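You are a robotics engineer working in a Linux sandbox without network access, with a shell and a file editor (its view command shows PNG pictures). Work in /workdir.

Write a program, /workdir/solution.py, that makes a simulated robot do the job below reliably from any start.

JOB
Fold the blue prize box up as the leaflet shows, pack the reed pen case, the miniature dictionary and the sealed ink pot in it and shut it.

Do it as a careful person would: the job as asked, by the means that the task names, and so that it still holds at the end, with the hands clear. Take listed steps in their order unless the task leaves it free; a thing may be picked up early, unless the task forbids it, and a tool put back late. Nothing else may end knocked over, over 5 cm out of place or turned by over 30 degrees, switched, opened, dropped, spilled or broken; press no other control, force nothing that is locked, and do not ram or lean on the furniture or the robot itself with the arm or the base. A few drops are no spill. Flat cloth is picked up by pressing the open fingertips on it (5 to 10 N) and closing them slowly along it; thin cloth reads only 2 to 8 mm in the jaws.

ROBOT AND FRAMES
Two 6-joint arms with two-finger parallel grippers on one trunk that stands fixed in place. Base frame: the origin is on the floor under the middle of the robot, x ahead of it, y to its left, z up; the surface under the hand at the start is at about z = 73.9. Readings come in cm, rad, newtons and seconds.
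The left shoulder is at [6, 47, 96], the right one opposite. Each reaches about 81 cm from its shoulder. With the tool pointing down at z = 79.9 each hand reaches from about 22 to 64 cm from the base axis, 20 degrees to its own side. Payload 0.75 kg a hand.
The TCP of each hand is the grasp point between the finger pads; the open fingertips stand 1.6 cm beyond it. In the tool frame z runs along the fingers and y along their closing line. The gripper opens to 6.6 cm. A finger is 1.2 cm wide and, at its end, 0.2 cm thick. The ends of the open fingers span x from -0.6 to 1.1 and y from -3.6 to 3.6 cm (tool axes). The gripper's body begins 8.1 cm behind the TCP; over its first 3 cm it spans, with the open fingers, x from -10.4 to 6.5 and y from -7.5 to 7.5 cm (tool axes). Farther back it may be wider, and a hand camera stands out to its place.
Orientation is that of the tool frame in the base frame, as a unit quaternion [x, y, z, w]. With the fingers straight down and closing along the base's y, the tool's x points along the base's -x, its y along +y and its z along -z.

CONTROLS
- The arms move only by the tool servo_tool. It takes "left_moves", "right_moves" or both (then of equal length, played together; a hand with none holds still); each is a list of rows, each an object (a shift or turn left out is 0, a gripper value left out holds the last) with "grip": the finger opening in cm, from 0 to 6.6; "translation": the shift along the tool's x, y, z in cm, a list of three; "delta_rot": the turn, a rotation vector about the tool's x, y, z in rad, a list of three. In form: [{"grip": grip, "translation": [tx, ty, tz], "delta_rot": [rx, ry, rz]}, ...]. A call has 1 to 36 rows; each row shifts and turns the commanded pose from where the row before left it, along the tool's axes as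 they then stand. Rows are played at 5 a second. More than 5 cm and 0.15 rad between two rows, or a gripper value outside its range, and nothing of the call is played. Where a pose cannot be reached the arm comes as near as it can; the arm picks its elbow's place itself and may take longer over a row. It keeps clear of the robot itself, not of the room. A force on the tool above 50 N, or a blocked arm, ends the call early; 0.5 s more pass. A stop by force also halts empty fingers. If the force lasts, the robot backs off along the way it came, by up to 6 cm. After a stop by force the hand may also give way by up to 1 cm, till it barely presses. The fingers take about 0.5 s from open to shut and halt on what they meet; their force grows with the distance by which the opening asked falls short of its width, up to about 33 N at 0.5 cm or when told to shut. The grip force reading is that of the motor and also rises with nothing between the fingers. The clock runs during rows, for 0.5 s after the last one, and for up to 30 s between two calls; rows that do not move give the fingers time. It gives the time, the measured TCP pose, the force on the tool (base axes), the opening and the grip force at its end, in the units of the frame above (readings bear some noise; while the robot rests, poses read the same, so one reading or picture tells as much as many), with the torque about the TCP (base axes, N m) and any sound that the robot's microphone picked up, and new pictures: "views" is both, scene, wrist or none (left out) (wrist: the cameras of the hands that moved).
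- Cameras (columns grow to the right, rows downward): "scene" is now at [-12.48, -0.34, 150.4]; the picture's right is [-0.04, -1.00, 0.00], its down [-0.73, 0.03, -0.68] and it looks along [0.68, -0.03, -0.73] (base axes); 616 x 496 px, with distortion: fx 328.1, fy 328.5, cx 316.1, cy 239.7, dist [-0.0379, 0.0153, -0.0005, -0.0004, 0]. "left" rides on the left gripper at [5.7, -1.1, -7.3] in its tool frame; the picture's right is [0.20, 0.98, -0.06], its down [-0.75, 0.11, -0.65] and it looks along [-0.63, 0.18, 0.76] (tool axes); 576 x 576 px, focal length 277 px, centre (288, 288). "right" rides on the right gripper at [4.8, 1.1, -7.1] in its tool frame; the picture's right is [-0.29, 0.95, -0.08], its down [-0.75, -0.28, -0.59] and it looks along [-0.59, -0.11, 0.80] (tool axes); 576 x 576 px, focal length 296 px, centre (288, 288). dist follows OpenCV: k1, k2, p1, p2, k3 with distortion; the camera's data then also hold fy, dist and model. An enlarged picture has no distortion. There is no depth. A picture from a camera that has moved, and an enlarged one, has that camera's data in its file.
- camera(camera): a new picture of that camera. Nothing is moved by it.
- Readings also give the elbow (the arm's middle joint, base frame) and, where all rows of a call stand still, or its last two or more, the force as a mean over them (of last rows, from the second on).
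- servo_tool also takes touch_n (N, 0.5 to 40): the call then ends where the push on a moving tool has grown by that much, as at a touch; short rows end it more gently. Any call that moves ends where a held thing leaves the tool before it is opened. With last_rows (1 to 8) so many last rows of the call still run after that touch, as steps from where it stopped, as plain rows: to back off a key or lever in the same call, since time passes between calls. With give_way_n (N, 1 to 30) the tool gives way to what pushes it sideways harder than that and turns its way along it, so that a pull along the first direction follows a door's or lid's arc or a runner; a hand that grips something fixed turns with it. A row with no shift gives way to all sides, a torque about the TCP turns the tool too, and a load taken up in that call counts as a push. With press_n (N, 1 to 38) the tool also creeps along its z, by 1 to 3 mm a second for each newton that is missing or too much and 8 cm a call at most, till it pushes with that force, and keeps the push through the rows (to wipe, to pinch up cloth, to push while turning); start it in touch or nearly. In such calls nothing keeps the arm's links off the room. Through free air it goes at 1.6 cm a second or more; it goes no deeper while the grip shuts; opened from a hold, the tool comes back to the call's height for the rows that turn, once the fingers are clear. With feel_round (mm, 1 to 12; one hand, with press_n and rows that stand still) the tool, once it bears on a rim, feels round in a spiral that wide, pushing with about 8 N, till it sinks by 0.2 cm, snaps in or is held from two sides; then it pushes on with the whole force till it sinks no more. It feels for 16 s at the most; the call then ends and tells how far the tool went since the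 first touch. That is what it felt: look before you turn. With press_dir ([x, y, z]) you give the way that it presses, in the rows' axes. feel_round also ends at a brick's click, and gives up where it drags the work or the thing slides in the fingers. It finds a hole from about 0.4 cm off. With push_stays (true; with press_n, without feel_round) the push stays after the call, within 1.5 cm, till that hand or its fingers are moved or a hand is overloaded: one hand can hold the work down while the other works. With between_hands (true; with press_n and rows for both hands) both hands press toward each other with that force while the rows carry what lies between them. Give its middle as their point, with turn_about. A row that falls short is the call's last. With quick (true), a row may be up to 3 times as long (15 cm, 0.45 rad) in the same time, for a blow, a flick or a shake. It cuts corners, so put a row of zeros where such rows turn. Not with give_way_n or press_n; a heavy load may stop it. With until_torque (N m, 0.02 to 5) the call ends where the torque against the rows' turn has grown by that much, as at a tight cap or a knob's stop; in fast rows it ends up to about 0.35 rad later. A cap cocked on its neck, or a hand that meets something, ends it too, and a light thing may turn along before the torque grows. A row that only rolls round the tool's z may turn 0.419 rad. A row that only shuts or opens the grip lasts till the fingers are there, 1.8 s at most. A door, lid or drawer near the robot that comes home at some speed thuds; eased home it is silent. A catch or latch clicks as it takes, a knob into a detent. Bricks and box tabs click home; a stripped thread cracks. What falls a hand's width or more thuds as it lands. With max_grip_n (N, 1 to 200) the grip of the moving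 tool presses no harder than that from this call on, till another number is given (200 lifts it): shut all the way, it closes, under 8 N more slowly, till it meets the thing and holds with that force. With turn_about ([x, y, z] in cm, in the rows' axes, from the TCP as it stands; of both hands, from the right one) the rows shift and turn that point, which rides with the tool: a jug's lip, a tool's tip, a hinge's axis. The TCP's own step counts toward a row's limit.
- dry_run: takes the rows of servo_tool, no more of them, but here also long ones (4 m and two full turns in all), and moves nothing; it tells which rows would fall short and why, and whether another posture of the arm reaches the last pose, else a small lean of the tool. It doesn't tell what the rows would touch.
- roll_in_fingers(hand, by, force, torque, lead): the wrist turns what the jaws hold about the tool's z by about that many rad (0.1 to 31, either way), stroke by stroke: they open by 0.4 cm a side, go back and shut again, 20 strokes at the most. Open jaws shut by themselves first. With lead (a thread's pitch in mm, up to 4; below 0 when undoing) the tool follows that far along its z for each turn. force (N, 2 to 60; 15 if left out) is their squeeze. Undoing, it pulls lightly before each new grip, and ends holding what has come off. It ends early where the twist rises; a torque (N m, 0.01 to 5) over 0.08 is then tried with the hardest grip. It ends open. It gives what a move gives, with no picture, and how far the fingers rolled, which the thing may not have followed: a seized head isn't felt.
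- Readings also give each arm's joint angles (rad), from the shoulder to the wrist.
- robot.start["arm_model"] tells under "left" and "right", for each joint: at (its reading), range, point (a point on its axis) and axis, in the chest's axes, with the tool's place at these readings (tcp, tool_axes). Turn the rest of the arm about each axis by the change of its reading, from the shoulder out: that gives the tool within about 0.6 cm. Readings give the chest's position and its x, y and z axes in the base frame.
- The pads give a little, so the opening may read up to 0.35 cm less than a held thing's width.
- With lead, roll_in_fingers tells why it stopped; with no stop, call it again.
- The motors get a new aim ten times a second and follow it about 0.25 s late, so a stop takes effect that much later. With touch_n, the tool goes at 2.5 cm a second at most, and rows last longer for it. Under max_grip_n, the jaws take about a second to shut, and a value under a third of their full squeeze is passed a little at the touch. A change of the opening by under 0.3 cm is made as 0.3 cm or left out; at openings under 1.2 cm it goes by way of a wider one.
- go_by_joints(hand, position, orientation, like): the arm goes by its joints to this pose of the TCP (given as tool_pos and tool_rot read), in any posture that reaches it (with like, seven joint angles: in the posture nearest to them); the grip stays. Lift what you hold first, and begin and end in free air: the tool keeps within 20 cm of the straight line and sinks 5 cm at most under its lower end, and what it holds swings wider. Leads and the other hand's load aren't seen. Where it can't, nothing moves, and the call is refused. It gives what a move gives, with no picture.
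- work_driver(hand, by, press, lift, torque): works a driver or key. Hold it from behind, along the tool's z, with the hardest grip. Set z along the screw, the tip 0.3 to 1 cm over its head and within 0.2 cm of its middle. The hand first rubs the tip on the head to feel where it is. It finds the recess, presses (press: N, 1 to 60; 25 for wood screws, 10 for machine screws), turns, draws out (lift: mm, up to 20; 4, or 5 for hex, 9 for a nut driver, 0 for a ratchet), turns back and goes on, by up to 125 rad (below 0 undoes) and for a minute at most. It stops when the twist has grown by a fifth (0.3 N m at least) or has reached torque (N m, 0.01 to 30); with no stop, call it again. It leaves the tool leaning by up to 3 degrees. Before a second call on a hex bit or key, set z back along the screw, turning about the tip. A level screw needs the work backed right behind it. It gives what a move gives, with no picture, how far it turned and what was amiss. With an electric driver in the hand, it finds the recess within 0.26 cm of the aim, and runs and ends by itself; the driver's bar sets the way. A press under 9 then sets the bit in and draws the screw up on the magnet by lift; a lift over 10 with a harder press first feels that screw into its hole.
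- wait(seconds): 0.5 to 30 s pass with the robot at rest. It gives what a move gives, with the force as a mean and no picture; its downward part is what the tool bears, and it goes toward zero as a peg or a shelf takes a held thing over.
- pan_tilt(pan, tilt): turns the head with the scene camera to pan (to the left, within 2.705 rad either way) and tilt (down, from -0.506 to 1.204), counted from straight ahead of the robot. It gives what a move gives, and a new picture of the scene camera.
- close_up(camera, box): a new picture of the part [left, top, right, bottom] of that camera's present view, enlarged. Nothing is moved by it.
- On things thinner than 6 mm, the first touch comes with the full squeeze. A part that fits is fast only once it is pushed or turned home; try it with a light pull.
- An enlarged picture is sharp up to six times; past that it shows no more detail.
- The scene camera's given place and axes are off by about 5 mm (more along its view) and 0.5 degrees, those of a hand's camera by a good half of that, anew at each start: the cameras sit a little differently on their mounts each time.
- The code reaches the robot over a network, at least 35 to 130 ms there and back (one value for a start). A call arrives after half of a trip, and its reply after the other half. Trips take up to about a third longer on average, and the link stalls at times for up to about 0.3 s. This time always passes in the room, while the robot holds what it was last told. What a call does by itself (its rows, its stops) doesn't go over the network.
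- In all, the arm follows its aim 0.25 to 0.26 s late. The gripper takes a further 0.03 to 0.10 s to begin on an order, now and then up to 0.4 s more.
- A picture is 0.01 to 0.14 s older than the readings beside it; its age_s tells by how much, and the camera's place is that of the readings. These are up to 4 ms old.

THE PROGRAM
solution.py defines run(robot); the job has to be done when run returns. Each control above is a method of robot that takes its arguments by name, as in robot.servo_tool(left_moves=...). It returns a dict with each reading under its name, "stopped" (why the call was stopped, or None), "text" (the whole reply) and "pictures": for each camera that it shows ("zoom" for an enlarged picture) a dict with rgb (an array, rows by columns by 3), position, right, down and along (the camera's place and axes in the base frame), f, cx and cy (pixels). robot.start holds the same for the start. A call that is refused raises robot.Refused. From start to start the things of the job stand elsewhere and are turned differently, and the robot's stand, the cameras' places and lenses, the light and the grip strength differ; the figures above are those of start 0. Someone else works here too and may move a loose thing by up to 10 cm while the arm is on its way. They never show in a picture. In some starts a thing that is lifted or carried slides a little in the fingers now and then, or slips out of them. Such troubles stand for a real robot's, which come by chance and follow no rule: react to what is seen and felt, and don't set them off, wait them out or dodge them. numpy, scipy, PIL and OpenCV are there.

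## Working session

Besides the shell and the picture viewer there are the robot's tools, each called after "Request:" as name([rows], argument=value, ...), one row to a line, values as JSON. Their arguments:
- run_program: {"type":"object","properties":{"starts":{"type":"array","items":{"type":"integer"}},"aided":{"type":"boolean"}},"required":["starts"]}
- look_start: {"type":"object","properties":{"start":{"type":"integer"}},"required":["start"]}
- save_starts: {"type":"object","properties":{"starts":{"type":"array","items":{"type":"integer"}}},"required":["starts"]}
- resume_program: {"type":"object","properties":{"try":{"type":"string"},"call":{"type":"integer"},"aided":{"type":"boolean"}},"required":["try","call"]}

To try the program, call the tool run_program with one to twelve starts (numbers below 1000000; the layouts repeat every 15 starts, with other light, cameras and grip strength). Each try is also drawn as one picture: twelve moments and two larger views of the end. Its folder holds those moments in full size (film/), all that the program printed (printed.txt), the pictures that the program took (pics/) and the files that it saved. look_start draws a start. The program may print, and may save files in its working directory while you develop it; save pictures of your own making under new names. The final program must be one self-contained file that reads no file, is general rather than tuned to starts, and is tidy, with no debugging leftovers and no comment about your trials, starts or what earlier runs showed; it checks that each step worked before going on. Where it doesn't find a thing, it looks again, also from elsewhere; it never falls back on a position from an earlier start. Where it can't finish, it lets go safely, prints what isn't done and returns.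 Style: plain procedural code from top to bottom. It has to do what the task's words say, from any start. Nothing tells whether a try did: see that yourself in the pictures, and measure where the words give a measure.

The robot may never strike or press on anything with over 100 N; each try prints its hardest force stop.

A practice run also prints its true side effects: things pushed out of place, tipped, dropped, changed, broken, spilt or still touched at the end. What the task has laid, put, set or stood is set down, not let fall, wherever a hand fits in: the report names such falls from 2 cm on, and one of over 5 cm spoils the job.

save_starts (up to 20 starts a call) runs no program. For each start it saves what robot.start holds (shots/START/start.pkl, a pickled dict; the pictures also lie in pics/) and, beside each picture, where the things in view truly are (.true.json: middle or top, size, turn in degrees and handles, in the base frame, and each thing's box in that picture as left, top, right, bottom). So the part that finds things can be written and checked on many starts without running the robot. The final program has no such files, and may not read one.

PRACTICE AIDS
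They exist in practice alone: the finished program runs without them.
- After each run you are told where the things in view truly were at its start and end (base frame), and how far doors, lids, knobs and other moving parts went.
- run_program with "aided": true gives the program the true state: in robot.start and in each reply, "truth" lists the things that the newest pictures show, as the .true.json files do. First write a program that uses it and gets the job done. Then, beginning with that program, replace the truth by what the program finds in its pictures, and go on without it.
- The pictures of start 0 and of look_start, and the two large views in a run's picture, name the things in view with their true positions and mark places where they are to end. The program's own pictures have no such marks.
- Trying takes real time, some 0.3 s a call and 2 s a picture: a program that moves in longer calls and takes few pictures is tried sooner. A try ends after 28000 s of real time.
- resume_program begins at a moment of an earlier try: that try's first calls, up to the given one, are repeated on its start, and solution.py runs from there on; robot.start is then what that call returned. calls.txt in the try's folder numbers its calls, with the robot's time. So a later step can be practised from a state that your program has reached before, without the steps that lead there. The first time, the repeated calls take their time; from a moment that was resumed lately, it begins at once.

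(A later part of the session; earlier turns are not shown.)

```bash
cd /workdir && cat dev/fold.py
```

```text
from things import *
# ---------------------------------------------------------------- folding

OTHER = {'left': 'right', 'right': 'left'}
WORK = (40.5, -9)


def wait(seconds):
    S['reply'] = S['robot'].wait(seconds=seconds)


def raised(tip, height):
    return pose(tip[:3, :3], [*tip[:2, 3], max(tip[2, 3], S['box'][2, 3] + height)])


def leaned(h, tip, axis=None, margin=1.8):
    """The pose turned about the fingertips, as little as brings the wrist within easy reach."""
    inward = unit((shoulder(h) - tip[:3, 3]) * [1, 1, 0])
    axis = np.cross(Z, inward) if axis is None else axis * np.sign(axis @ np.cross(Z, inward))
    for a in np.radians(np.arange(0, 40, 0.5)):
        turned = pose(rotm(a * axis) @ tip[:3, :3], tip[:3, 3])
        if spare(h, turned) >= margin:
            break
    return turned


def travel(goals, height=8, within=0.25):
    """Up, across and down to waypoints."""
    paths = {}
    for h, (goal, grip, _) in goals.items():
        start, end = raised(ARM[h]['goal'], height), raised(goal, height)
        a, b = (ik(h, reachable(h, tip) @ inv(TIP)) for tip in (start, end))
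        way = [raised(fk(h, a + t * (b - a)) @ TIP, height) for t in np.linspace(0, 1, 5)]
        paths[h] = [way[0]] + [key(tip, grip) for tip in way[1:] + [goal]]
    return move(paths, step=3, turn=0.14, within=within)


def hold(h, u, v, R, force=18):
    spot = lambda z: S['box'] @ pose(R, (u, v, z))
    travel({h: key(spot(1.5), 0)}, within=0.4)
    move({h: [spot(0.6), key(spot(0.35), push=-force * Z)]}, step=0.3)


def shift_blank(target):
    spots = {'right': (0, -4), 'left': (0, 19)}
    tips = lambda B, z, force=0: {h: key(pose(aim(-60 * SIDE[h], 25, 0), apply(B, [*spots[h], z])), 0, -force * Z) for h in SIDE}
    B = S['box']
    travel(tips(B, 1.5), within=0.4)
    keys = [tips(B, 0.6), tips(B, 0.35, 5)] + [tips(between(B, target, t), 0.35, 5) for t in np.linspace(0.2, 1, 5)] + [tips(target, 2)]
    move({h: [k[h] for k in keys] for h in SIDE}, step=0.6)


def crease_frame(name, along):
    """On a flat crease: x toward the panel's free edge, z up."""
    _, point, axis, _ = PANELS[name]
    axis = np.array([*axis, 0.])
    return S['box'] @ pose(np.stack([np.cross(Z, axis), -axis, Z], 1), np.array([*point, 0.]) + along * abs(axis))


def pad(C, R, x, z, width):
    """The pose that has the tip of the outer finger's pad at x, z of a crease's frame."""
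    return pose(R, apply(C, [x, 0, z]) - np.sign(R[:, 1] @ C[:3, 0]) * R[:, 1] * width / 2)


def tilted(C, R, tilt):
    return rotm(np.radians(tilt) * C[:3, 1]) @ S['box'][:3, :3] @ R


def start_fold(h, name, along, upright, length, roll=32):
    """One fingertip presses on the card behind the crease, the other squeezes the edge, and the hand rolls."""
    C = crease_frame(name, along)

    def at(tilt, x, z, width):
        return pad(C, tilted(C, upright, tilt), x, z, -width)

    x, plumb = length + 0.5 - 6.6, upright
    for lean in sorted(range(-25, 26), key=abs):
        upright = plumb @ ry(np.radians(lean))
        if min(spare(h, at(tilt, x, 0, 6)) for tilt in (4.5, -roll)) > 1.8:
            break
    C = C @ pose(None, 0.45 * abs(sin(lean)) * Z); print('   lean', lean)
    travel({h: key(at(4.5, x, 1.4, 6.6), 6.6)}, within=0.15)
    move({h: [at(4.5, x, 0.7, 6.6), key(at(4.5, x, 0.45, 6.6), push=-Z)] + [key(at(4.5, x + 0.3, 0.35, 5.6), 5.6, -Z)] * 3
         + [key(at(4.5 - 1.5 * k, x + 0.3, 0.25, 5.6), push=-24 * k * Z) for k in (0.25, 0.5, 0.75, 1)]}, step=0.3)
    move({h: [key(at(tilt, x + 0.45, 0.25, 5.3), 3, -24 * Z) for tilt in [3, 3, 3, 2, 1] + list(np.linspace(0, -roll, 14))]}, max_grip_n=12)
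    print('   start', name, width_of(h)); tlook('rolled')
    width = width_of(h)
    move({h: [key(tip_of(h), width), key(tip_of(h), 6.6)]}, max_grip_n=200)
    move({h: [at(-roll / 2, x, 4, 6.6)]})


def push_over(h, name, along, upright, length, end):
    C = crease_frame(name, along)
    R = tilted(C, upright, 5)
    way = []
    for a in np.linspace(S['angles'].get(name, 0), end, 18):
        x, z = (length * cos(a), length * sin(a) - 1.3) if a < 90 else ((length - 1.3) * cos(a), (length - 1.3) * sin(a))
        way.append(pad(C, R, x + HALF * sin(a) - 0.2 * max(cos(a), 0), max(z - HALF * cos(a), 0.4), 6.6))
    travel({h: key(pad(C, R, length + 0.7, 0.4, 6.6), 6.6)})
    move({h: way}, step=0.6, max_grip_n=200); rep(h)
    return way


def fold_side(name):
    way = push_over('right', name, -3.2, aim(90, 18, 180), 4.32, 151)
    insist('right', 16); rep('right')
    wait(7); tlook('held')
    move({'right': way[:6:-2]})


def fold_ear(h, name, angle=140):
    """Breaks the crease by the ear's low corner, then pinches the ear toward the side, which the other finger backs."""
    side, end = (1 if name.startswith('far') else -1), SIDE[h]

    def at(u, v, z, width, force=0):
        tip = S['box'] @ pose(aim(-90 * end, 25 + 7 * end, 180), (side * (u - width / 2), end * (6.33 + v), z))
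        return key(tip, width, -end * force * S['box'][:3, 1])

    travel({h: at(11.2, 4, 1, 4.4)})
    move({h: [at(8.9 - 3.8 * sin(a), 4 * cos(a) + 0.5 * sin(a), 1.1, 3.8, 3 * sin(a)) for a in range(0, 111, 10)]}, step=0.7)
    move({h: [at(5.3, 3, 1.4, 4.3), at(6.5, 5, 1.5, 4.3), at(10, 5, 1.5, 4.3)]}, step=1.2)
    way = [at(10, 2.6, 1.5, 4.3), at(10, 0, 1.8, 5, 3)]
    for a in np.linspace(100, angle, 9):
        outer = np.interp(a, [100, 130], [9.9, 9.05])
        way.append(at(outer, 3.6 * cos(a), 0.015 * a + 0.4, outer - 8.65 + 3.6 * sin(a), 4))
    move({h: way}, step=0.5)
    wait(7); tlook('held')
    move({h: way[::-1]}, step=0.8)


def wall_spot(front, top, inner, up=3.0):
    """A spot on the inner wall's outer face, as x, z of the front crease's frame."""
    p = apply(frames(dict(front=front, top=top, inner=inner))['inner'], [0, -11.64 - up, -HALF])
    return -6.65 - p[1], p[2]


def raise_front():
    C = crease_frame('front', 0)
    R = tilted(C, aim(0, 0, 0), 45)
    travel({'right': key(pad(C, R, 10, 0.7, 6.6), 6.6)}, within=0.15)
    way = [pad(C, R, 8.3, 0.65, 6.6)]
    for a in np.linspace(2, 92, 16):
        width = np.interp(a, [30, 80], [6.6, 3])
        way.append(key(pad(C, R, *wall_spot(a, 4 + 0.15 * a, 22 + 0.2 * a), width), width, 3 * apply(C, [-sin(1.5 * a), 0, cos(1.5 * a)]) - 3 * C[:3, 3]))
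    move({'right': way}, step=0.6)
    wait(7); tlook('held')
    move({'right': way[:6:-2]})


def roll_front():
    C = crease_frame('front', 0)

    def at(slope):
        front, top = (np.interp(slope, [60, 87, 125, 166, 190, 238, 270], v) for v in ([38, 52, 70, 83, 86, 88, 90], [4, 10, 20, 33, 42, 50, 54]))
        x, z = wall_spot(front, top, slope - front - top, 3.1)
        x += np.interp(slope, [170, 230], [0.3, 0])
        tilt = np.interp(slope, [180, 250], [24, 6])
        width = min((0.25 - x) / cos(tilt), 4.2) if slope > 190 else 4.2
        push = np.interp(slope, [87, 190, 240], [0, 4, 0]) * C[:3, :3] @ [-0.5 * max(sin(slope), 0), 0, cos(min(slope, 180))]
        return key(pad(C, tilted(C, aim(0, 0, 0), tilt), x, z, -width), width, push)

    travel({'right': at(60)}, height=11)
    move({'right': [at(a) for a in range(70, 181, 10)]}, step=0.6)
    move({'right': [at(a) for a in range(185, 261, 5)]}, step=0.3, max_grip_n=20); rep('right'); tlook('roll')
    z = apply(inv(C), tip_of('right')[:3, 3])[2]

    def pinch(tilt, grip):
        gape = (4.3 - z) * sin(max(-5.5 - tilt, 0))
        return key(pad(C, tilted(C, aim(0, 0, 0), tilt), -0.8, z - 0.017 * (6 - tilt), -0.95 - gape), grip + gape, -2 * Z)

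    move({'right': [pinch(6, 0.7)] * 3}); rep('right'); tlook('squeezed')
    away('left'); ckpt('p')
    move({'right': [pinch(a, 0.7) for a in range(5, -13, -1)]}); rep('right'); tlook('rocked')
    move({'right': [pinch(-12, 3)] * 3 + [raised(pinch(-12, 3)[0], 8)]}, max_grip_n=200)


def wall_grip(grip, z=2.8, box=None):
    return key((S['box'] if box is None else box) @ pose(aim(0, 0, 0), (0, -6.32, z)), grip)


def shift_tray(target):
    travel({'right': wall_grip(3.5)})
    move({'right': [wall_grip(0.6)] * 4}, max_grip_n=15)
    move({'right': [wall_grip(0.6, 2.8, target)] * 3 + [wall_grip(3.5, 2.8, target)] * 3}, step=0.8)
    move({'right': [wall_grip(3.5, 7, target)]}, max_grip_n=200)


def fold_rim(name, along, upright, end):
    way = push_over('left', name, along, upright, 3.5, end)
    insist('left', 12); rep('left')
    wait(7); tlook('held')
    move({'left': way[:6:-2]})


def lid_spot(back, lid, out=10.0):
    """A spot on the lid's outer face, as x, z of the back crease's frame."""
    p = apply(frames(dict(back=back, lid=lid))['lid'], [0, 10.95 + out, -HALF])
    return p[1] - 6.65, p[2]


def raise_back(target):
    """Tips the box by its front wall, so that a finger gets under the lid."""
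    travel({'right': wall_grip(3.5)})
    move({'right': [wall_grip(0.5)] * 4}, max_grip_n=20)
    edge = pose(None, (0, -6.8, -HALF))
    move({'right': [wall_grip(0.5, 2.8, target), wall_grip(0.5, 2.8, target @ edge @ nudge([0, 0, 0, 0.16, 0, 0]) @ inv(edge))]}, step=0.8, turn=0.03)
    tlook('tipped'); S['box'] = target
    C = crease_frame('back', 0)
    R = tilted(C, aim(0, 0, 0), 45)
    travel({'left': key(pad(C, R, 21, 4, 6.6), 6.6)}, height=11)
    move({'left': [pad(C, R, 18, 1, 6.6), pad(C, R, 14.6, 0.9, 6.6)]}, step=0.8)
    move({'right': [key(wall_grip(0.5)[0], push=-5 * Z)]}, turn=0.03); tlook('under')
    way = [pad(C, R, *lid_spot(a, 4 + 0.1 * a), 6.6) for a in np.linspace(8, 90, 14)]
    move({'left': way}, step=1); rep('left')
    wait(7); tlook('held')
    move({'left': way[:4:-1]})
    move({'right': [wall_grip(0.5)] * 3 + [wall_grip(3.5)] * 3 + [wall_grip(3.5, 7)]}, max_grip_n=200)
    move({'left': [way[5] @ pose(None, -7 * Z)]})


def shut_lid():
    C = crease_frame('back', 0)

    def side_grip(grip, back=0, force=0):
        return key(S['box'] @ pose(aim(90, 35, 0), (-8.7, -3, 3)) @ pose(None, -back * Z), grip, -force * Z)

    def at(back, lid, force=0):
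        width = 0
        R = tilted(C, aim(0, 0, 0), np.interp(back + lid, [50, 150], [65, 30]))
        return key(pad(C, R, *lid_spot(back, lid), width), width, -force * Z)

    travel({'right': side_grip(2.5), 'left': key(pose(None, 7 * C[:3, 0]) @ at(40, 0)[0], 0)}, height=12)
    move({'right': [side_grip(0)] * 4 + [side_grip(0, 0, 8)]}, max_grip_n=15)
    move({'left': [at(42, 0), at(50, 3), at(60, 6), at(70, 10), at(80, 18), at(84, 28), at(84, 38), at(84, 48)]}, step=0.8); rep('left'); tlook('half')
    move({'right': [side_grip(0)] * 3 + [side_grip(2.5)] * 3 + [side_grip(2.5, 8)]}, max_grip_n=200); tlook('let go')
    move({'left': [at(84, a) for a in (55, 62, 70)]}, step=0.5); rep('left'); tlook('wings')
    move({'left': [at(84, a) for a in (78, 86)]}, step=0.5); rep('left'); tlook('flap')
    move({'left': [at(87, 88), at(90, 90), at(90, 90, 4), at(90, 90, 8)]}, step=0.3); rep('left'); tlook('down')
    wait(8)
    move({'left': [at(90, 90, 4), at(90, 90), at(90, 60)]}, step=0.8); tlook('free')
```

```bash
cd /workdir && cat dev/things.py dev/dbg.py dev/fake.py dev/tl.py dev/ti.py
```

```text
from calib import *
# ---------------------------------------------------------------- finding the things
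# A thing is a block: its pose has x along its length and the origin in the middle of its underside.

PEN, BOOK, POT = 'reed pen case', 'miniature dictionary', 'sealed ink pot'
SIZES = {PEN: (13.8, 2.8, 2.2), BOOK: (7.9, 5.1, 2.6), POT: (3.55, 3.55, 2.0)}
BLOCK = np.array(ring(-0.5, 0.5, -0.5, 0.5, 0) + ring(-0.5, 0.5, -0.5, 0.5, 1))


def covered(pic, own, height):
    """The pixels behind the arms, or behind card that stands higher than this."""
    uv, view = pixel_grid(pic, 4), inv(pic['pose'])
    ray = rays(pic, uv).reshape(-1, 3)
    depth, panel, _ = cast(box_solids(view @ S['box'], S['angles']), ray)
    high = (panel >= 0) & (apply(pic['pose'], ray * depth[:, None])[:, 2] > height)
    mask = (high | (cast(np.array(hiding(pic, own)), ray)[1] >= 0)).reshape(uv.shape[:2])
    return cv2.resize(cv2.dilate(mask.astype('u1'), np.ones((3, 3))), pic['rgb'].shape[1::-1]) > 0


def colour_masks(pic, hidden, table=None):
    """Where the picture has each thing's colour, judged against the table's tones."""
    log = np.log(pic['soft'] + 8)
    tones = np.stack([log[..., 0], log[..., 0] - log[..., 1], log[..., 2] - log[..., 1]], -1)
    if table is None:
        x, y, _ = on_level(pic, pixel_grid(pic, 1), S['box'][2, 3]).transpose(2, 0, 1)
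        bare = ~hidden & (pic['blue'] < 0.3) & (abs(x - 46) < 17) & (abs(y) < 55)
        table = np.median(tones[bare if bare.any() else ~bare], 0)
    pic['table'] = table
    light, red, blue = (tones - table).transpose(2, 0, 1)
    masks = {PEN: red > 0.35, BOOK: (red < -0.3) & (tones[..., 1] < -0.22) & (tones[..., 2] < -0.05)}
    other = ~masks[PEN] & ~masks[BOOK] & (pic['blue'] < 0.6)
    masks[POT] = other & ((light < -0.85) | (light < -0.3) & (blue - red > 0.4))
    masks['table'] = other & (light > -0.85) & (blue - red < 0.2)
    return {name: mask & ~hidden for name, mask in masks.items()}


def outside(points, polygon):
    """How far each point lies outside the convex hull of a polygon."""
    a = polygon[cv2.convexHull(polygon.astype('f4'), returnPoints=False)[:, 0]]
    e = unit(np.roll(a, -1, 0) - a)
    return ((points[:, None] - a) * np.c_[e[:, 1], -e[:, 0]]).sum(2).max(1)


def patches(pic, mask, hidden, distance):
    """For each solid patch: its hull, and points of the hull that nothing cuts off."""
    scale = pic['f'] / distance
    thin, wide = (np.ones((max(2, int(scale * cm)),) * 2) for cm in (0.09, 0.4))
    mask = binary_opening(mask, thin).astype('u1')
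    _, labels, stats, _ = cv2.connectedComponentsWithStats(cv2.dilate(mask, wide))
    cut = cv2.dilate(hidden.astype('u1'), np.ones((7, 7)), borderValue=1)
    for i in 1 + np.flatnonzero(stats[1:, 4] > 2 * scale ** 2):
        pixels = cv2.findNonZero(mask * (labels == i))
        patch = cv2.convexHull(pixels)[:, 0]
        rim = cv2.findNonZero(cv2.polylines(0 * mask, [patch], True, 1) * (labels == i) * (1 - cut))
        if rim is not None and len(rim) > 20 and len(pixels) > 0.25 * cv2.contourArea(patch):
            yield patch, rim[np.linspace(0, len(rim) - 1, 80).astype(int), 0]


def fit_block(pic, patch, rim, T, size, loose):
    """Fits a block's pose and size (loose: their nine spreads) to a patch's outline."""
    view = inv(pic['pose'])
    unit_px = 0.12 * pic['f'] / (view @ T)[2, 3]

    def unpack(x):
        return T @ nudge(x * loose), size + (x * loose)[6:]

    def misfit(x):
        N, extent = unpack(x)
        far = outside(np.r_[rim, patch], project(pic, apply(view @ N, BLOCK * extent))) / unit_px
        return np.r_[far[:len(rim)], np.maximum(far[len(rim):], 0), 2 * x]

    result = least_squares(misfit, np.zeros(9), loss='soft_l1', f_scale=2, max_nfev=20, ftol=1e-3)
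    return result.cost, *unpack(result.x)


def sightings(pic, name, own=None):
    """What looks like the thing lying on the table or in the box, the best first."""
    size, z = np.array(SIZES[name]), S['box'][2, 3] - HALF
    hidden = covered(pic, own, z + size[2])
    masks, found = colour_masks(pic, hidden), []
    ground = (masks['table'] | hidden | (pic['blue'] > 0.5)).astype('f4')
    for patch, rim in patches(pic, masks[name], hidden, 1.2 * (pic['pose'][2, 3] - z)):
        flat = on_level(pic, patch.astype(float), z + 0.6 * size[2])[:, :2].astype('f4')
        middle, _, turn = cv2.minAreaRect(flat)
        boxed = (abs(apply(inv(S['box']), [*middle, z])[:2]) < [8.6, 6.6]).all()
        alone = sample(ground, rim[None] + unit(rim - patch.mean(0)) * np.ptp(patch, axis=0).min() * 0.3).mean()
        if 24 < middle[0] < 76 and abs(middle[1]) < 60 and 0.3 < cv2.contourArea(flat) / size[0] / size[1] < 3 and (boxed or alone > 0.65):
            cost, T, extent = min((fit_block(pic, patch, rim, pose(rz(np.radians(turn + extra)), [*middle, z + 2 * HALF * boxed]),
                                             size, np.r_[4, 4, 0.1, 0, 0, 1, size * 0.06]) for extra in (0, 45, 90)), key=lambda fit: fit[0])
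            found.append(dict(pose=T, size=extent, cost=cost + 100 * (1 - alone) * (not boxed)))
    return sorted(found, key=lambda thing: thing['cost'])


from things import *
def draw(pic,T,ang={},fit=None,sc=1):
    im=cv2.resize(pic['rgb'],None,fx=sc,fy=sc,interpolation=cv2.INTER_CUBIC); F=frames(ang)
    if fit is None or 'k' not in fit:
      for n,q in PANELS.items():
        Q=apply(T@F[n],np.c_[q[3],np.zeros(len(q[3]))])
        if (Q[:,2]>1).all(): cv2.polylines(im,[((project(pic,Q)+.5)*sc*16-8).astype('i4')],True,(255,255,0),1,cv2.LINE_AA,4)
    else:
      for k,g in zip(fit['k'],fit['good']):
        p=project(pic,apply(T@F[NAMES[RIM_PANEL[k]]],RIM_POINT[k]))
        cv2.circle(im,tuple(((p+.5)*sc).astype(int)),1,(0,255,0) if g else (255,0,0),-1)
    return im
import pickle,base64,time
from PIL import Image
np.set_printoptions(precision=2,suppress=True,linewidth=200)
TN={'':'floor','inner wall':'inner','wall top':'top','front wall':'front','back wall':'back','lid':'lid','lid flap':'flap','left side':'near','right side':'far','left front ear':'near_fe','right front ear':'far_fe','left back ear':'near_be','right back ear':'far_be','left lid wing':'near_wing','right lid wing':'far_wing'}
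class Spy:
    def __init__(s,r): s.r=r; s.n=0; s.truth={}; s.fresh={}; s.start=r.start; s.Refused=r.Refused; s.note(r.start)
    def note(s,o):
        if o.get('truth') and o.get('pictures'):
            s.fresh={TN.get(t['name'].replace('blue prize box','').strip(),t['name']):t for t in o['truth']}; s.truth.update(s.fresh)
    def __getattr__(s,n):
        f=getattr(s.r,n)
        def g(**k):
            s.n+=1; o=f(**k); s.note(o)
            if n not in('close_up','camera','dry_run'):
                for l in o['text'].split('\n'):
                    if l.strip() and not l.startswith(('time_s','left_','right_','chest','head pan')) and 'joints allow' not in l and 'stops so far' not in l: print('   [%d %.0fs]'%(s.n,o['time_s']),l[:200])
            return o
        return g
def ckpt(tag):
    pickle.dump(({k:v for k,v in S.items() if k not in('robot','check')},ARM,S['robot'].n),open('ck_%s.pkl'%tag,'wb')); print('CKPT',tag,S['robot'].n,'t',S['reply']['time_s'])
def restore(robot,blob):
    s,a,n=pickle.loads(base64.b64decode(blob)); S.update(s); ARM.update(a); S['robot']=Spy(robot); S['robot'].n=n; S['strict']=1
    for h in SIDE: ARM[h].setdefault('push',np.zeros(3))
def tang(): return ' '.join('%s=%.0f'%(k,t['now']) for k,t in sorted(S['robot'].fresh.items()) if abs(t.get('now',0))>0.6)
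def snap(tag,pts=None):
    pic=scene_picture(corners(S['box'],{}) if pts is None else pts); Image.fromarray(pic['rgb']).save('s_%03d_%s.png'%(S['robot'].n,tag)); f=S['robot'].fresh.get('floor',{})
    print(tag,'t',S['reply']['time_s'],tang(),f.get('centre'),f.get('yaw'),f.get('tilt'))
def rep(h,tag=''):
    B=inv(S['box']); print('  ',tag,h,'goal',(B@ARM[h]['goal'])[:3,3],'at',(B@tip_of(h))[:3,3],'F',S['reply'][h+'_wrist_force'],'w',width_of(h))
def hsnap(h,tag,box=None):
    r=S['robot']
    pic=r.camera(camera=h)['pictures'][h] if box is None else r.close_up(camera=h,box=box)['pictures']['zoom']
    Image.fromarray(pic['rgb']).save('s_%03d_%s.png'%(r.n,tag)); f=r.fresh.get('floor',{})
    print(tag,'t',S['reply']['time_s'],tang(),f.get('centre'),f.get('yaw'),f.get('tilt'))
def hbox(h,p,r=80):
    pic=S['robot'].r.start['pictures'].get(h) or S['hl'][h]
    uv=project(pic,apply(inv(tip_of(h)@inv(TIP)@ARM[h]['mount']),p))
    uv=np.clip(uv,r,576-r); return [int(v) for v in np.r_[uv-r,uv+r]]
def edge_pts(p,step=1.0):
    p=np.array(p,float); out=[]
    for a,b in [(i,(i+1)%4) for i in range(4)]+[(4+i,4+(i+1)%4) for i in range(4)]+[(i,i+4) for i in range(4)]:
        out+=list(np.linspace(p[a],p[b],int(np.linalg.norm(p[a]-p[b])/step)+2))
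    return np.array(out)
BLK=[ring(*b[:4],b[4])+ring(*b[:4],b[5]) for b in HAND_BLOCKS]
BODYP=np.concatenate([edge_pts(b) for b in BLK]); BODYS=[hull(b) for b in BLK]
FING=[ring(-0.2,.8,0,s*.26,1.78)+ring(-2.8,2.4,s*.6,s*3.3,-5.5) for s in (-1,1)]; FINGP=[edge_pts(f) for f in FING]; FINGS=[hull(f) for f in FING]
def hand_geo(T,w):
    return apply(T,np.concatenate([BODYP,FINGP[0]-[0,w/2,0],FINGP[1]+[0,w/2,0]])), placed(np.array(BODYS+[placed(FINGS[0],pose(None,(0,-w/2,0))),placed(FINGS[1],pose(None,(0,w/2,0)))]),T)
def sdist(P,solids): return (solids[...,:3]@P.T+solids[...,3:]).max(1).min()
_command_for,_send=command_for,send; PEND={h:[] for h in SIDE}
def command_for(h,goal,grip,push):
    PEND[h].append((goal,grip)); return _command_for(h,goal,grip,push)
def send(commands,**o):
    check(commands); ok=_send(commands,**o)
    if not ok and S.get('strict'): raise SystemExit
    return ok
def check(commands):
    n=max(map(len,commands.values())); m={}
    def low(k,v): m[k]=min(m.get(k,99),v)
    for i in list(range(n))[::-2]:
        G={}
        for h in SIDE:
            tip,w=PEND[h][i] if h in commands else (ARM[h]['goal'],ARM[h]['grip'])
            G[h]=hand_geo(reachable(h,tip)@inv(TIP),w)
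            if h in commands:
                T=commands[h][i][0]; q=ik(h,T); P=hand_geo(T,w)[0]
                low(h+' slab',np.maximum(P[:,0]-17.8,P[:,2]-83.5).min()-1); low(h+' q5',np.degrees(q[4])-10); low(h+' lim',np.degrees(np.minimum(q-LOW,HIGH-q)[[0,3,4,5]].min())-4)
                if 'box' in S:
                    low(h+' low',G[h][0][:len(BODYP),2].min()-S['box'][2,3]-1.5); low(h+' far',63.5-G[h][0][:,0].max())
                    low(h+' reach',spare(h,tip)+3*(tip[2,3]>S['box'][2,3]+6))
        low('hands',min(sdist(G['left'][0],G['right'][1]),sdist(G['right'][0],G['left'][1]))-1)
    for h in SIDE: PEND[h].clear()
    bad={k:round(float(v),1) for k,v in m.items() if v<-.05}
    old=S.get('bad',{}); S['bad']=bad
    if any(v<old.get(k,.3)-.3 for k,v in bad.items()): print('   CHECK',S['robot'].n+1,bad)
def true_box():
    r=S['robot']; f=r.truth['floor']; ys=[f['yaw']]
    for k,off in(('back',0),('front',180),('near',90),('far',-90)):
        if k in r.fresh: a=r.fresh[k]['axis']; ys.append((np.degrees(np.arctan2(a[1],a[0]))-off+180)%360-180)
    return pose(rz(np.radians(np.mean(ys))),f['centre'])
def record(pic,tag):
    r=S['robot']; Image.fromarray(pic['rgb']).save('s_%03d_%s.png'%(r.n,tag))
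    pickle.dump(dict(pic={k:v for k,v in pic.items() if k not in('rgb','soft','blue','linear')},S={k:({a:b for a,b in v.items() if a!='pictures'} if k=='reply' else v) for k,v in S.items() if k not in('robot','check')},ARM={h:{k:v for k,v in ARM[h].items() if k!='views'} for h in SIDE},fresh=r.fresh,truth=r.truth),open('s_%03d_%s.pkl'%(r.n,tag),'wb'))
def tlook(tag):
    pic=scene_picture(corners(S['box'],S['angles']),10); r=S['robot']
    if 'toff' not in S: S['toff']=S['box']@inv(true_box())
    S['box']=S['toff']@true_box(); S['angles']={k:t['now'] for k,t in r.truth.items() if 'now' in t}; record(pic,tag); f=r.truth['floor']
    old=S.get('shown',{}); ch={k:v for k,v in S['angles'].items() if abs(v-old.get(k,0))>1.5}; S['shown']={**old,**ch}
    print('%s #%d t%.0f'%(tag,r.n,S['reply']['time_s']),' '.join('%s=%.0f'%kv for kv in sorted(ch.items())),f['centre'],f['yaw'],f['tilt'] or '')
def away(h): travel({h:key(S['box']@pose(aim(-90*SIDE[h],15,180),(-3,4+22*SIDE[h],10)))},within=9)
# dry run of solution.py against an ideal kinematic robot (no physics): shows CHECK/BEYOND prints
import sys,runpy,os,numpy as np,pickle
os.makedirs('/tmp/fake',exist_ok=True); os.chdir('/tmp/fake')
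g={}; exec(compile(open('/workdir/solution.py').read(),'solution.py','exec'),g)
class Fake:
    class Refused(Exception): pass
    start=pickle.load(open('/workdir/shots/6/start.pkl','rb')); t=0
    def out(s):
        o=dict(stopped=None,text='',time_s=s.t,pictures={})
        for h,k in g['SIDE'].items():
            a=g['ARM'][h]; q=a['q']; T=g['fk'](h,q); q=q*[-k,1,1,-k,1,-k]
            o.update({h+'_joint angles':list(np.insert(q,2,0)),h+'_tool_pos':list(T[:3,3]),h+'_tool_rot':list(g['Rot'].from_matrix(T[:3,:3]).as_quat()),h+'_width':max(a['grip'],s.w.get(h,0)),h+'_wrist_force':[0,0,0],h+'_grasp_force':0})
        return o
    w={}
    def servo_tool(s,**k):
        for h in g['SIDE']:
            if h+'_moves' in k and 'max_grip_n' in k: s.w[h]=4.4*(k['max_grip_n']<6)
        s.t+=.6+.2*max(len(v) for n,v in k.items() if n.endswith('moves')); return s.out()
    def wait(s,seconds): s.t+=seconds; return s.out()
for n in ('tlook','snap','hsnap','ckpt'): g[n]=lambda *a,**k:print('--',a[0] if a else '',g['S']['robot'].n)
g['rep']=lambda *a:0
g['run'](Fake())
# offline test of box tracking on recorded pictures
import sys,glob,time; sys.path.insert(0,'/workdir/dev')
from dbg import *
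from multiprocessing import Pool
def load(f):
    d=pickle.load(open(f,'rb')); S.clear(); S.update(d['S']); ARM.update(d['ARM'])
    pic=dict(d['pic'],rgb=np.array(Image.open(f[:-3]+'png'))); return prepare(pic,pic['card']),d
def track(pic,B,angles,ranges):
    hidden,view=hiding(pic),inv(pic['pose'])
    B=search_pose(pic,B,angles,hidden,range(-9,10,3))
    loose=[2,2,.01,.001,.001,.1]
    fit=fit_box(pic,view@B,angles,loose,hidden=hidden,reaches=(12,7,4,2))
    for h,(a,b) in ranges.items(): angles=search_angle(pic,fit['T'],angles,hidden,h,a,b)
    return fit_box(pic,fit['T'],angles,loose,HINGES,hidden,reaches=(8,5,3,2,2))
def one(f):
    cv2.setNumThreads(1)
    pic,d=load(f); rng=np.random.default_rng(len(f)+int(f.split('s_')[-1][:3])); B,A=S['box'],S['angles']
    g=B@pose(rz(np.radians(rng.uniform(-5,5))),[*rng.uniform(-2.5,2.5,2),0])
    a={k:v+rng.normal()*3*(abs(v)>3) for k,v in A.items()}
    bent=[k for k in A if A[k]>8 and k not in('top','inner','front') and not(k.endswith('fe') and A['front']>60)]
    r={}
    if bent: k=rng.choice(bent); a[k]=rng.uniform(10,100); r={k:(0,120)}
    t=time.time(); fit=track(pic,g,a,r); t=time.time()-t
    e=inv(B)@pic['pose']@fit['T']
    Image.fromarray(draw(pic,fit['T'],fit['angles'],fit)).save('/tmp/tl_%s_%s.png'%(f.split('/')[1][:3],f.split('s_')[-1][:3]))
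    return '%s %-14s %5.2f %5.2f %4.1f n%d %.2f %s %s'%(f.split('/')[1][:3],f.split('/s_')[-1][:-4],e[0,3],e[1,3],yaw_of(e),fit['count'],fit['share'],''.join(r),' '.join('%s %.0f/%.0f'%(k,v,A.get(k,0)) for k,v in fit['angles'].items() if abs(v-A.get(k,0))>2.5))
if __name__=='__main__':
    fs=[f for p in sys.argv[1:] for f in sorted(glob.glob(p)) if 'held' not in f and 'rolled' not in f]
    t=time.time()
    with Pool(4) as p: print('\n'.join(p.map(one,fs)))
    print(time.time()-t,len(fs))
import sys; sys.path.insert(0,'/workdir/dev')
from tl import *
def one(f):
    cv2.setNumThreads(1); pic,d=load(f); S['things']={}; tag=f.split('_')[-1][:-4]; out=[]
    im=pic['rgb'].copy()
    for n in SIZES:
        t=d['truth'][n]; p=apply(S['toff'],t['centre'])
        if not(tag[1:]==n.split()[-1] or tag=='half' and (n==PEN)==(f[-12:-9]=='033')): continue
        own=None if tag=='half' or tag[0]=='z' else 'left' if n==PEN else 'right'
        rr=sightings(pic,n,own); r=dict(rr[0],others=[round(x['cost']) for x in rr]) if rr else None; hid=covered(pic,own,80); m=colour_masks(pic,hid)[n]; im[m]=im[m]//2+[100,0,100]; im[hid]//=2
        if r is None: out.append('%s NONE'%tag[:2]); continue
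        per=90 if n==POT else 180; dy=(yaw_of(r['pose'])-t['yaw']-yaw_of(S['toff'])-90*(n==BOOK)+per/2)%per-per/2
        e=r['pose'][:2,3]-p[:2]; ds=r['size'][:2]-sorted(t['size'][:2])[::-1]
        out.append((tag if tag!='half' else 'w'+n.split()[-1],f.split('/')[1][9:],[*e,dy,*ds,r['cost']],r['others']))
        cv2.polylines(im,[cv2.convexHull(project(pic,apply(inv(pic['pose'])@r['pose'],BLOCK*r['size'])).astype('f4')).astype('i4')],True,(255,255,0),1)
    Image.fromarray(im).save('/tmp/ti_%s_%s.png'%(f.split('/')[1][9:],tag+f[-10]*(tag=='half')))
    return [o if not isinstance(o,str) else (f[14:],o) for o in out]
if __name__=='__main__':
    fs=[f for f in sorted(glob.glob('runs/045*/s_*.pkl')) if 'cal' not in f]; t=time.time()
    with Pool(2) as p: R=sum(p.map(one,fs),[])
    print([r for r in R if len(r)==2],time.time()-t); R=[r for r in R if len(r)>2]
    for k in sorted({r[0] for r in R}):
        A=np.array([r[2] for r in R if r[0]==k]); print('%-12s'%k,'med',np.median(A,0),'max',abs(A).max(0),[(r[1],r[3][:5]) for r in R if r[0]==k and (np.hypot(*r[2][:2])>.7 or abs(r[2][2])>5 or len(r[3])>1)])
```

```bash
cd /workdir && for f in e8 e11 e12 e13 e14 e15 e16; do echo "## $f"; cat dev/$f.py; done; cat dev/sheet.py; ls runs | tail -30
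```

```text
## e8
def away(h): travel({h:key(S['box']@pose(aim(-90*SIDE[h],15,180),(-3,4+22*SIDE[h],10)))},within=9)
def run(robot):
    restore(robot,BLOB)
    W=pose(None,(*WORK,S['box'][2,3])); shift_blank(W); S['box']=W; away('left'); tlook('moved')
    for name in ('far','near'):
        start_fold('right',name,-4,aim(90,0,0),4.32); S['angles'][name]=19; tlook('free')
    away('right'); hold('left',0,4.8,aim(-80,28,180),22); tlook('hold'); ckpt('a')
    for name in ('near','far'):
        fold_side(name); S['angles'][name]=78; tlook('free')
    away('right'); tlook('sides'); ckpt('b')
    for name in ('near_fe','far_fe'):
        fold_ear('right',name,152); tlook('free')
    away('right'); hold('left',0,17,aim(-80,28,180),22); tlook('hold')
    for name in ('near_be','far_be'):
        fold_ear('right',name,152); tlook('free')
    away('right'); away('left'); tlook('ears'); ckpt('c')
## e11
def run(robot):
    restore(robot,BLOB); roll_front(); away("right"); tlook("front"); ckpt("f")
    W=pose(None,(40,-9,S['box'][2,3])); shift_tray(W); S['box']=W; away('right'); tlook('moved')
    for name,along,up in (('flap',0,aim(0,0,0)),('far_wing',19,aim(-90,0,0)),('near_wing',19,aim(-90,0,0))):
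        start_fold('left',name,along,up,3.5,roll=30); S['angles'][name]=19; tlook('free')
    away('left'); hold('right',0,11.4,aim(90,29,90),22); tlook('hold'); ckpt('g')
    for name,along,up,end in (('far_wing',19.5,aim(-90,18,180),152),('near_wing',19.5,aim(-90,18,180),152),('flap',0,aim(-90,15,-90),160)):
        fold_rim(name,along,up,end); tlook('free')
    away('right'); away('left'); tlook('rims'); ckpt('h')
## e12
def run(robot):
    restore(robot,BLOB)
    for name,along,up,end in (('far_wing',19.5,aim(-90,18,180),156),('near_wing',19.5,aim(-90,18,180),156),('flap',0,aim(-90,15,-90),174)):
        fold_rim(name,along,up,end); tlook('free')
    away('right'); away('left'); tlook('rims'); ckpt('h')
    raise_back(pose(None,(40,-8,S['box'][2,3]))); away('right'); tlook('back'); ckpt('i')
    shut_lid(); away('left'); wait(10); tlook('end')
## e13
def spot_on(name, v, **angles):
    p = apply(frames(angles)[name], [0, v, -HALF])
    return p[1] - 6.65, p[2]

def shut2():
    C = crease_frame('back', 0)
    def side_grip(grip, back=0, force=0):
        return key(S['box'] @ pose(aim(90, 35, 0), (-8.7, -3, 3)) @ pose(None, -back * Z), grip, -force * Z)
    def at(back, lid, force=0):
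        C = crease_frame('back', 0)
        width = np.interp(back + lid, [60, 120], [2, 6.6])
        R = tilted(C, aim(0, 0, 0), np.interp(back + lid, [50, 130, 160], [65, 35, 32]))
        return key(pad(C, R, *lid_spot(back, lid, 5.5), -width - 0.3), width, -force * Z)
    def tuck(lid, flap, off=0, force=0):
        C = crease_frame('back', 0)
        x, z = spot_on('flap', 23.25 + 1.6, back=90, lid=lid, flap=flap)
        return key(pose(S['box'][:3, :3] @ aim(90, 55, 90), apply(C, [x - 0.15 - off, 0, z])), 0, force * C[:3, 0])
    travel({'right': side_grip(2.5), 'left': key(pose(None, 9 * C[:3, 0]) @ at(38, 0)[0], 2)}, height=12)
    move({'right': [side_grip(0)] * 4 + [side_grip(0, 0, 8)]}, max_grip_n=15)
    move({'left': [at(38, 0), at(50, 3), at(60, 6), at(70, 10), at(80, 16), at(88, 26), at(90, 36), at(90, 44)]}, step=0.6); rep('left'); tlook('half')
    move({'right': [side_grip(0)] * 3 + [side_grip(2.5)] * 3 + [side_grip(2.5, 8)]}, max_grip_n=200); tlook('let go')
    move({'left': [at(90, a, 3) for a in (55, 62, 69)]}, step=0.4); rep('left'); tlook('wings'); ckpt('j')
    travel({'right': tuck(69, 80, 2)})
    move({'right': [tuck(69, 80), tuck(69, 110, 0.3, 5)]}, step=0.3); rep('right'); tlook('pushed')
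    move({'right': [tuck(79, 110, 0.3, 5)], 'left': [at(90, 79, 3)]}, step=0.3); rep('right'); tlook('in')
    move({'right': [tuck(79, 90, 2)]}, step=0.5); tlook('flap')
    move({'left': [at(90, 90, 4)]}, step=0.15); rep('left'); tlook('down'); ckpt('k')
    top = lambda z, f=0: key(S['box'] @ pose(aim(90, 45, 90), (0, -5.2, z)), 0, -f * Z)
    move({'right': [top(7.5), top(5.6)]}); move({'right': [top(4.6, 4)]}, step=0.15); rep('right'); tlook('pressed')
    wait(8)
    move({'left': [at(90, 90), raised(at(90, 90)[0], 22)]}, step=2); tlook('left off')
    move({'right': [top(5), top(12)]}, step=0.8); tlook('free')

def run(robot):
    restore(robot,BLOB)
    for name,along,up,end in (('far_wing',19.5,aim(-90,18,180),156),('near_wing',19.5,aim(-90,18,180),152),('flap',0,aim(-90,15,-90),135)):
        fold_rim(name,along,up,end); tlook('free')
    away('right'); away('left'); tlook('rims'); ckpt('h')
    raise_back(pose(None,(40,-8,S['box'][2,3]))); away('right'); tlook('back'); ckpt('i')
    shut2(); away('right'); wait(10); tlook('end')
## e14
def spot_on(name, v, **angles):
    p = apply(frames(angles)[name], [0, v, -HALF])
    return p[1] - 6.65, p[2]

def shut2():
    C = crease_frame('back', 0)
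    def side_grip(grip, back=0, force=0):
        return key(S['box'] @ pose(aim(90, 35, 0), (-8.7, -3, 3)) @ pose(None, -back * Z), grip, -force * Z)
    def at(back, lid, force=0):
        C = crease_frame('back', 0)
        width = np.interp(back + lid, [60, 120], [2, 6.6])
        R = tilted(C, aim(0, 0, 0), np.interp(back + lid, [50, 130, 160], [65, 35, 32]))
        return key(pad(C, R, *lid_spot(back, lid, 5.5), -width - 0.3), width, -force * Z)
    def tuck(lid, flap, off=0, force=0):
        C = crease_frame('back', 0)
        x, z = spot_on('flap', 23.25 + 2.4, back=90, lid=lid, flap=flap)
        return key(pose(S['box'][:3, :3] @ aim(90, 55, 90), apply(C, [x - 0.15 - off, 0, z])), 0, force * C[:3, 0])
    travel({'right': side_grip(2.5), 'left': key(pose(None, 9 * C[:3, 0]) @ at(38, 0)[0], 2)}, height=12)
    move({'right': [side_grip(0)] * 4 + [side_grip(0, 0, 8)]}, max_grip_n=15)
    move({'left': [at(38, 0), at(50, 3), at(60, 6), at(70, 10), at(80, 16), at(88, 26), at(90, 36), at(90, 44)]}, step=0.6); rep('left'); tlook('half')
    move({'right': [side_grip(0)] * 3 + [side_grip(2.5)] * 3 + [side_grip(2.5, 8)]}, max_grip_n=200); tlook('let go')
    move({'left': [at(90, a, 2) for a in (55, 61)]}, step=0.4); rep('left'); tlook('wings'); ckpt('j')
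    L, F = S['angles']['lid'], S['angles']['flap']
    travel({'right': tuck(L, F, 2)}, height=10, within=0.15)
    move({'right': [tuck(L, F), tuck(L, 80, 0, 2), tuck(L + 2, 106, 0, 4)]}, step=0.3); rep('right'); B = S['box']; tlook('pushed'); S['box'] = B
    move({'right': [tuck(77, 106, 0, 4)], 'left': [at(90, 77, 2)]}, step=0.3); rep('right'); tlook('in'); S['box'] = B
    move({'right': [tuck(74, 90, 2)]}, step=0.5); tlook('flap'); S['box'] = B
    move({'left': [at(90, 90, 4)]}, step=0.15); rep('left'); tlook('down'); ckpt('k')
    top = lambda z, f=0: key(S['box'] @ pose(aim(90, 45, 90), (0, -5.2, z)), 0, -f * Z)
    move({'right': [top(7.5), top(5.6)]}); move({'right': [top(4.6, 4)]}, step=0.15); rep('right'); tlook('pressed')
    wait(8)
    move({'left': [at(90, 90), raised(at(90, 90)[0], 22)]}, step=2); tlook('left off')
    move({'right': [top(5), top(9)]}, step=0.3); tlook('free')

def run(robot):
    restore(robot,BLOB)
    for name,along,up,end in (('far_wing',19.5,aim(-90,18,180),156),('near_wing',19.5,aim(-90,18,180),152),('flap',0,aim(-90,15,-90),98)):
        fold_rim(name,along,up,end); tlook('free')
    away('right'); away('left'); tlook('rims'); ckpt('h')
    raise_back(pose(None,(40,-8,S['box'][2,3]))); away('right'); tlook('back'); ckpt('i')
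    shut2(); wait(10); tlook('end')
## e15
def spot_on(name, v, **angles):
    p = apply(frames(angles)[name], [0, v, -HALF])
    return p[1] - 6.65, p[2]

def shut2():
    C = crease_frame('back', 0)
    def side_grip(grip, back=0, force=0):
        return key(S['box'] @ pose(aim(90, 35, 0), (-8.7, -3, 3)) @ pose(None, -back * Z), grip, -force * Z)
    def at(back, lid, force=0):
        C = crease_frame('back', 0)
        width = np.interp(back + lid, [60, 120], [2, 6.6])
        R = tilted(C, aim(0, 0, 0), np.interp(back + lid, [50, 130, 160], [65, 35, 32]))
        return key(pad(C, R, *lid_spot(back, lid, 5.5), -width - 0.3), width, -force * Z)
    def tuck(lid, flap, off=0, force=0):
        C = crease_frame('back', 0)
        x, z = spot_on('flap', 23.25 + 2.4, back=90, lid=lid, flap=flap)
        return key(pose(S['box'][:3, :3] @ aim(90, 55, 90), apply(C, [x - 0.15 - off, 0, z])), 0, force * C[:3, 0])
    L, F = S['angles']['lid'], S['angles']['flap']
    travel({'right': tuck(L, F, 2)}, height=10, within=0.15)
    move({'right': [tuck(L, F), tuck(L, 80, 0, 2), tuck(L + 2, 106, 0, 4)]}, step=0.3); rep('right'); B = S['box']; tlook('pushed'); S['box'] = B
    off = 0
    for _ in range(3):
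        if S['angles']['flap'] > 105: break
        off -= (108 - S['angles']['flap']) * 0.035
        move({'right': [tuck(L + 2, 106, off, 4)]}, step=0.2); rep('right'); tlook('pushed'); S['box'] = B
    move({'right': [tuck(75, 106, off, 4)], 'left': [at(90, 77, 2)]}, step=0.3); rep('right'); tlook('in'); S['box'] = B
    move({'right': [tuck(74, 90, 2)]}, step=0.5); tlook('flap'); S['box'] = B
    move({'left': [at(90, 90, 4)]}, step=0.15); rep('left'); tlook('down'); ckpt('k')
    top = lambda z, f=0: key(S['box'] @ pose(aim(90, 45, 90), (0, -5.2, z)), 0, -f * Z)
    move({'right': [top(7.5), top(5.6)]}); move({'right': [top(4.6, 4)]}, step=0.15); rep('right'); tlook('pressed')
    wait(8)
    move({'left': [at(90, 90), raised(at(90, 90)[0], 22)]}, step=2); tlook('left off')
    move({'right': [top(5), top(9)]}, step=0.3); tlook('free')

def run(robot):
    restore(robot,BLOB)
    shut2(); wait(25); tlook('end')
## e16
def run(robot):
    begin(Spy(robot)); calibrate(); tlook('cal'); print(gap(S['box'],true_box())); ckpt('cal')
    z=S['box'][2,3]
    for s in (1,-1): record(scene_picture([[x,s*y,z] for x in (24,75) for y in (-5,58)]),'half')
    T=dict(S['robot'].truth)
    for n,h in (('reed pen case','left'),('miniature dictionary','right'),('sealed ink pot','right')):
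        p=apply(S['toff'],T[n]['centre']); record(scene_picture([p]),'z'+n.split()[-1])
    for n,h in (('reed pen case','left'),('miniature dictionary','right'),('sealed ink pot','right')):
        p=apply(S['toff'],T[n]['centre']); d=p-shoulder(h); a=np.degrees(np.arctan2(d[1],d[0])); per=90 if 'pot' in n else 180
        yaw=T[n]['yaw']+90*('dict' in n); yaw=a+(yaw-a+per/2)%per-per/2
        tip=pose(aim(yaw,0),p+6*Z); tip=leaned(h,tip,tip[:3,1])
        travel({h:key(tip,6.6)},height=12); record(hand_picture(h),'h'+n.split()[-1])
import sys,glob
from PIL import Image, ImageDraw
# usage: sheet.py out cols scale files...
out,cols,sc=sys.argv[1],int(sys.argv[2]),float(sys.argv[3]); fs=sys.argv[4:]
ims=[Image.open(f).convert('RGB') for f in fs]
w=int(max(i.width for i in ims)*sc); h=int(max(i.height for i in ims)*sc)
W=Image.new('RGB',(w*cols,h*((len(ims)+cols-1)//cols)))
for k,i in enumerate(ims):
    i=i.resize((int(i.width*sc),int(i.height*sc)),Image.LANCZOS).point(lambda v:int(255*(v/255)**0.7))
    ImageDraw.Draw(i).text((3,3),fs[k].split('/')[-1],fill=(255,255,0))
    W.paste(i,((k%cols)*w,(k//cols)*h))
W.save(out)
027_start0
028_start0
029_start0
030_start0
031_start0
032_start0
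033_start0
034_start0
035_start0
036_start0
037_start0
038_start0
039_start0
040_start0
041_start0
042_start0
043_start0
044_start0
045_start1
045_start10
045_start12
045_start13
045_start14
045_start2
045_start3
045_start4
045_start5
045_start7
045_start8
045_start9
```

View /workdir/start0/pics/000_scene.png

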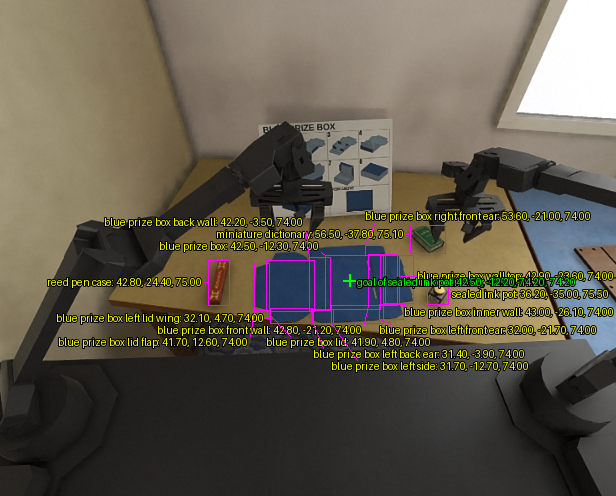

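```bash
cd /workdir && for r in 043 044; do echo "## $r"; cat runs/${r}_start0/printed.txt | cut -c1-190; done; ls runs/044_start0
```

```text
## 043
    left goal [ 2.98 19.5   1.32] at [ 3.83 19.36  2.35] F [5.1, -0.4, 8.5] w 6.59
    left goal [ 2.98 19.5   1.32] at [ 2.9  19.4   1.44] F [-0.8, -0.7, -0.8] w 6.59
held #218 t476 far_wing=152 [41.0, -12.7, 74.0] -1.0 
free #220 t478 far_wing=86 [41.0, -12.7, 74.0] -1.0 
    left goal [-3.06 19.5   1.45] at [-3.23 19.06  1.88] F [-7.5, 4.3, 8.6] w 6.59
    left goal [-3.06 19.5   1.45] at [-3.04 19.43  1.46] F [-0.4, -8.3, 6.4] w 6.59
held #228 t497 near_wing=147 [41.1, -13.0, 74.0] -2.0 
free #230 t499 near_wing=87 [41.1, -13.0, 74.0] -2.0 
    left goal [ 0.   19.99  3.33] at [ 0.5  20.88  3.19] F [-8.1, 12.2, 5.0] w 6.59
    left goal [ 0.   19.99  3.33] at [ 0.04 19.96  3.4 ] F [6.5, 2.5, 3.7] w 6.59
held #237 t517 flap=99 [41.0, -13.0, 74.0] -2.0 
free #239 t519 flap=58 [41.0, -13.0, 74.0] -2.0 
rims #242 t527  [40.5, -13.5, 74.0] -2.0 
CKPT h 242 t 527.0
tipped #248 t538 inner=104 top=77 [39.1, -8.1, 75.1] -1.0 9
under #254 t549 back=6 lid=4 [39.2, -8.3, 74.1] -1.0 1
    left goal [ 0.    2.03 16.31] at [ 0.12  2.35 16.15] F [-7.0, 9.0, 0.3] w 6.59
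held #257 t563 back=91 lid=11 [39.2, -8.3, 74.1] -1.0 1
back #262 t573 back=46 lid=1 [39.2, -8.4, 74.0] -1.0 
CKPT i 262 t 573.0
    left goal [-0.    5.78  6.4 ] at [0.34 6.25 6.55] F [-4.5, 7.7, 4.2] w 6.59
half #267 t590 back=91 lid=38 near_be=90 [39.3, -8.4, 74.0] -1.0 
let go #269 t593  [39.2, -8.6, 74.0] -2.0 
    left goal [0.   4.81 5.22] at [0.14 4.97 5.21] F [-5.7, 5.6, 4.2] w 6.59
wings #271 t595 lid=58 [39.2, -8.7, 74.0] -2.0 
CKPT j 271 t 595.1
    right goal [ 0.  -4.9  8.1] at [ 0.05 -4.92  8.27] F [-5.4, -8.2, 2.4] w 0.0
pushed #275 t604 flap=93 lid=63 [39.1, -8.4, 74.0] -2.0 
    right goal [ 0.   -5.51  4.66] at [ 0.83 -5.07  6.66] F [-10.2, -16.0, 23.0] w 0.0
in #277 t607 back=88 flap=79 lid=76 [40.0, -8.2, 74.0] -2.0 
flap #279 t609 back=91 flap=58 lid=81 [39.0, -8.4, 74.0] -3.0 
    left goal [0.   4.08 2.62] at [0.19 3.97 2.98] F [-6.6, 8.5, 11.3] w 6.59
down #281 t612 flap=36 lid=85 [39.2, -8.9, 74.0] -3.0 
CKPT k 281 t 611.7
    right goal [ 0.  -5.2  4.6] at [-0.16 -5.1   4.77] F [-5.7, -5.7, 13.8] w 0.0
pressed #284 t615 flap=-22 lid=90 [39.2, -8.9, 74.0] -3.0 
left off #287 t627 back=88 [39.2, -8.9, 74.0] -3.0 
free #289 t631 back=84 flap=-1 lid=74 [39.2, -10.2, 74.0] -3.0 
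end #291 t642  [39.2, -10.2, 74.0] -3.0 
## 044
    right goal [ 0.  -4.9  8.1] at [ 0.07 -4.96  8.29] F [-4.7, -8.8, 3.1] w 0.0
pushed #275 t603 flap=92 lid=63 [39.1, -8.5, 74.0] -2.0 
    right goal [-0.   -4.34  8.1 ] at [ 0.17 -4.45  8.27] F [-6.7, -10.3, 3.3] w 0.0
pushed #277 t605 flap=90 lid=66 [39.3, -8.0, 74.0] -2.0 
    right goal [ 0.  -3.7  8.1] at [ 0.29 -4.    8.17] F [-6.0, -11.8, 4.0] w 0.0
pushed #279 t606 flap=87 lid=68 [39.5, -7.5, 74.0] -2.0 
    right goal [ 0.   -2.96  8.1 ] at [ 0.49 -3.51  8.05] F [-5.8, -14.6, 3.7] w 0.0
pushed #281 t608 back=87 lid=72 [39.7, -7.2, 74.0] -2.0 
    right goal [ 0.   -3.55  5.08] at [-0.02 -3.48  5.06] F [1.3, -4.2, 2.2] w 0.0
in #283 t611 back=86 flap=125 lid=80 [39.8, -8.0, 74.0] -3.0 
flap #285 t614 flap=91 lid=84 [39.1, -8.3, 74.0] -3.0 
    left goal [0.   4.08 2.62] at [0.08 4.25 2.45] F [-1.2, 2.9, 6.4] w 6.59
down #287 t617 back=87 flap=85 lid=95 [39.1, -8.5, 74.0] -3.0 
CKPT k 287 t 617.0
    right goal [ 0.  -5.2  4.6] at [-0.13 -5.21  4.35] F [-1.2, -1.0, 7.4] w 0.0
pressed #290 t620  [39.1, -8.5, 74.0] -3.0 
left off #293 t632  [39.1, -8.5, 74.0] -3.0 
free #295 t636  [39.0, -8.5, 74.0] -3.0 
end #297 t662  [39.0, -8.5, 74.0] -3.0 
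calls.txt
ck_k.pkl
film
film.png
pics
printed.txt
s_275_pushed.pkl
s_275_pushed.png
s_277_pushed.pkl
s_277_pushed.png
s_279_pushed.pkl
s_279_pushed.png
s_281_pushed.pkl
s_281_pushed.png
s_283_in.pkl
s_283_in.png
s_285_flap.pkl
s_285_flap.png
s_287_down.pkl
s_287_down.png
s_290_pressed.pkl
s_290_pressed.png
s_293_left off.pkl
s_293_left off.png
s_295_free.pkl
s_295_free.png
s_297_end.pkl
s_297_end.png
solution.py
```

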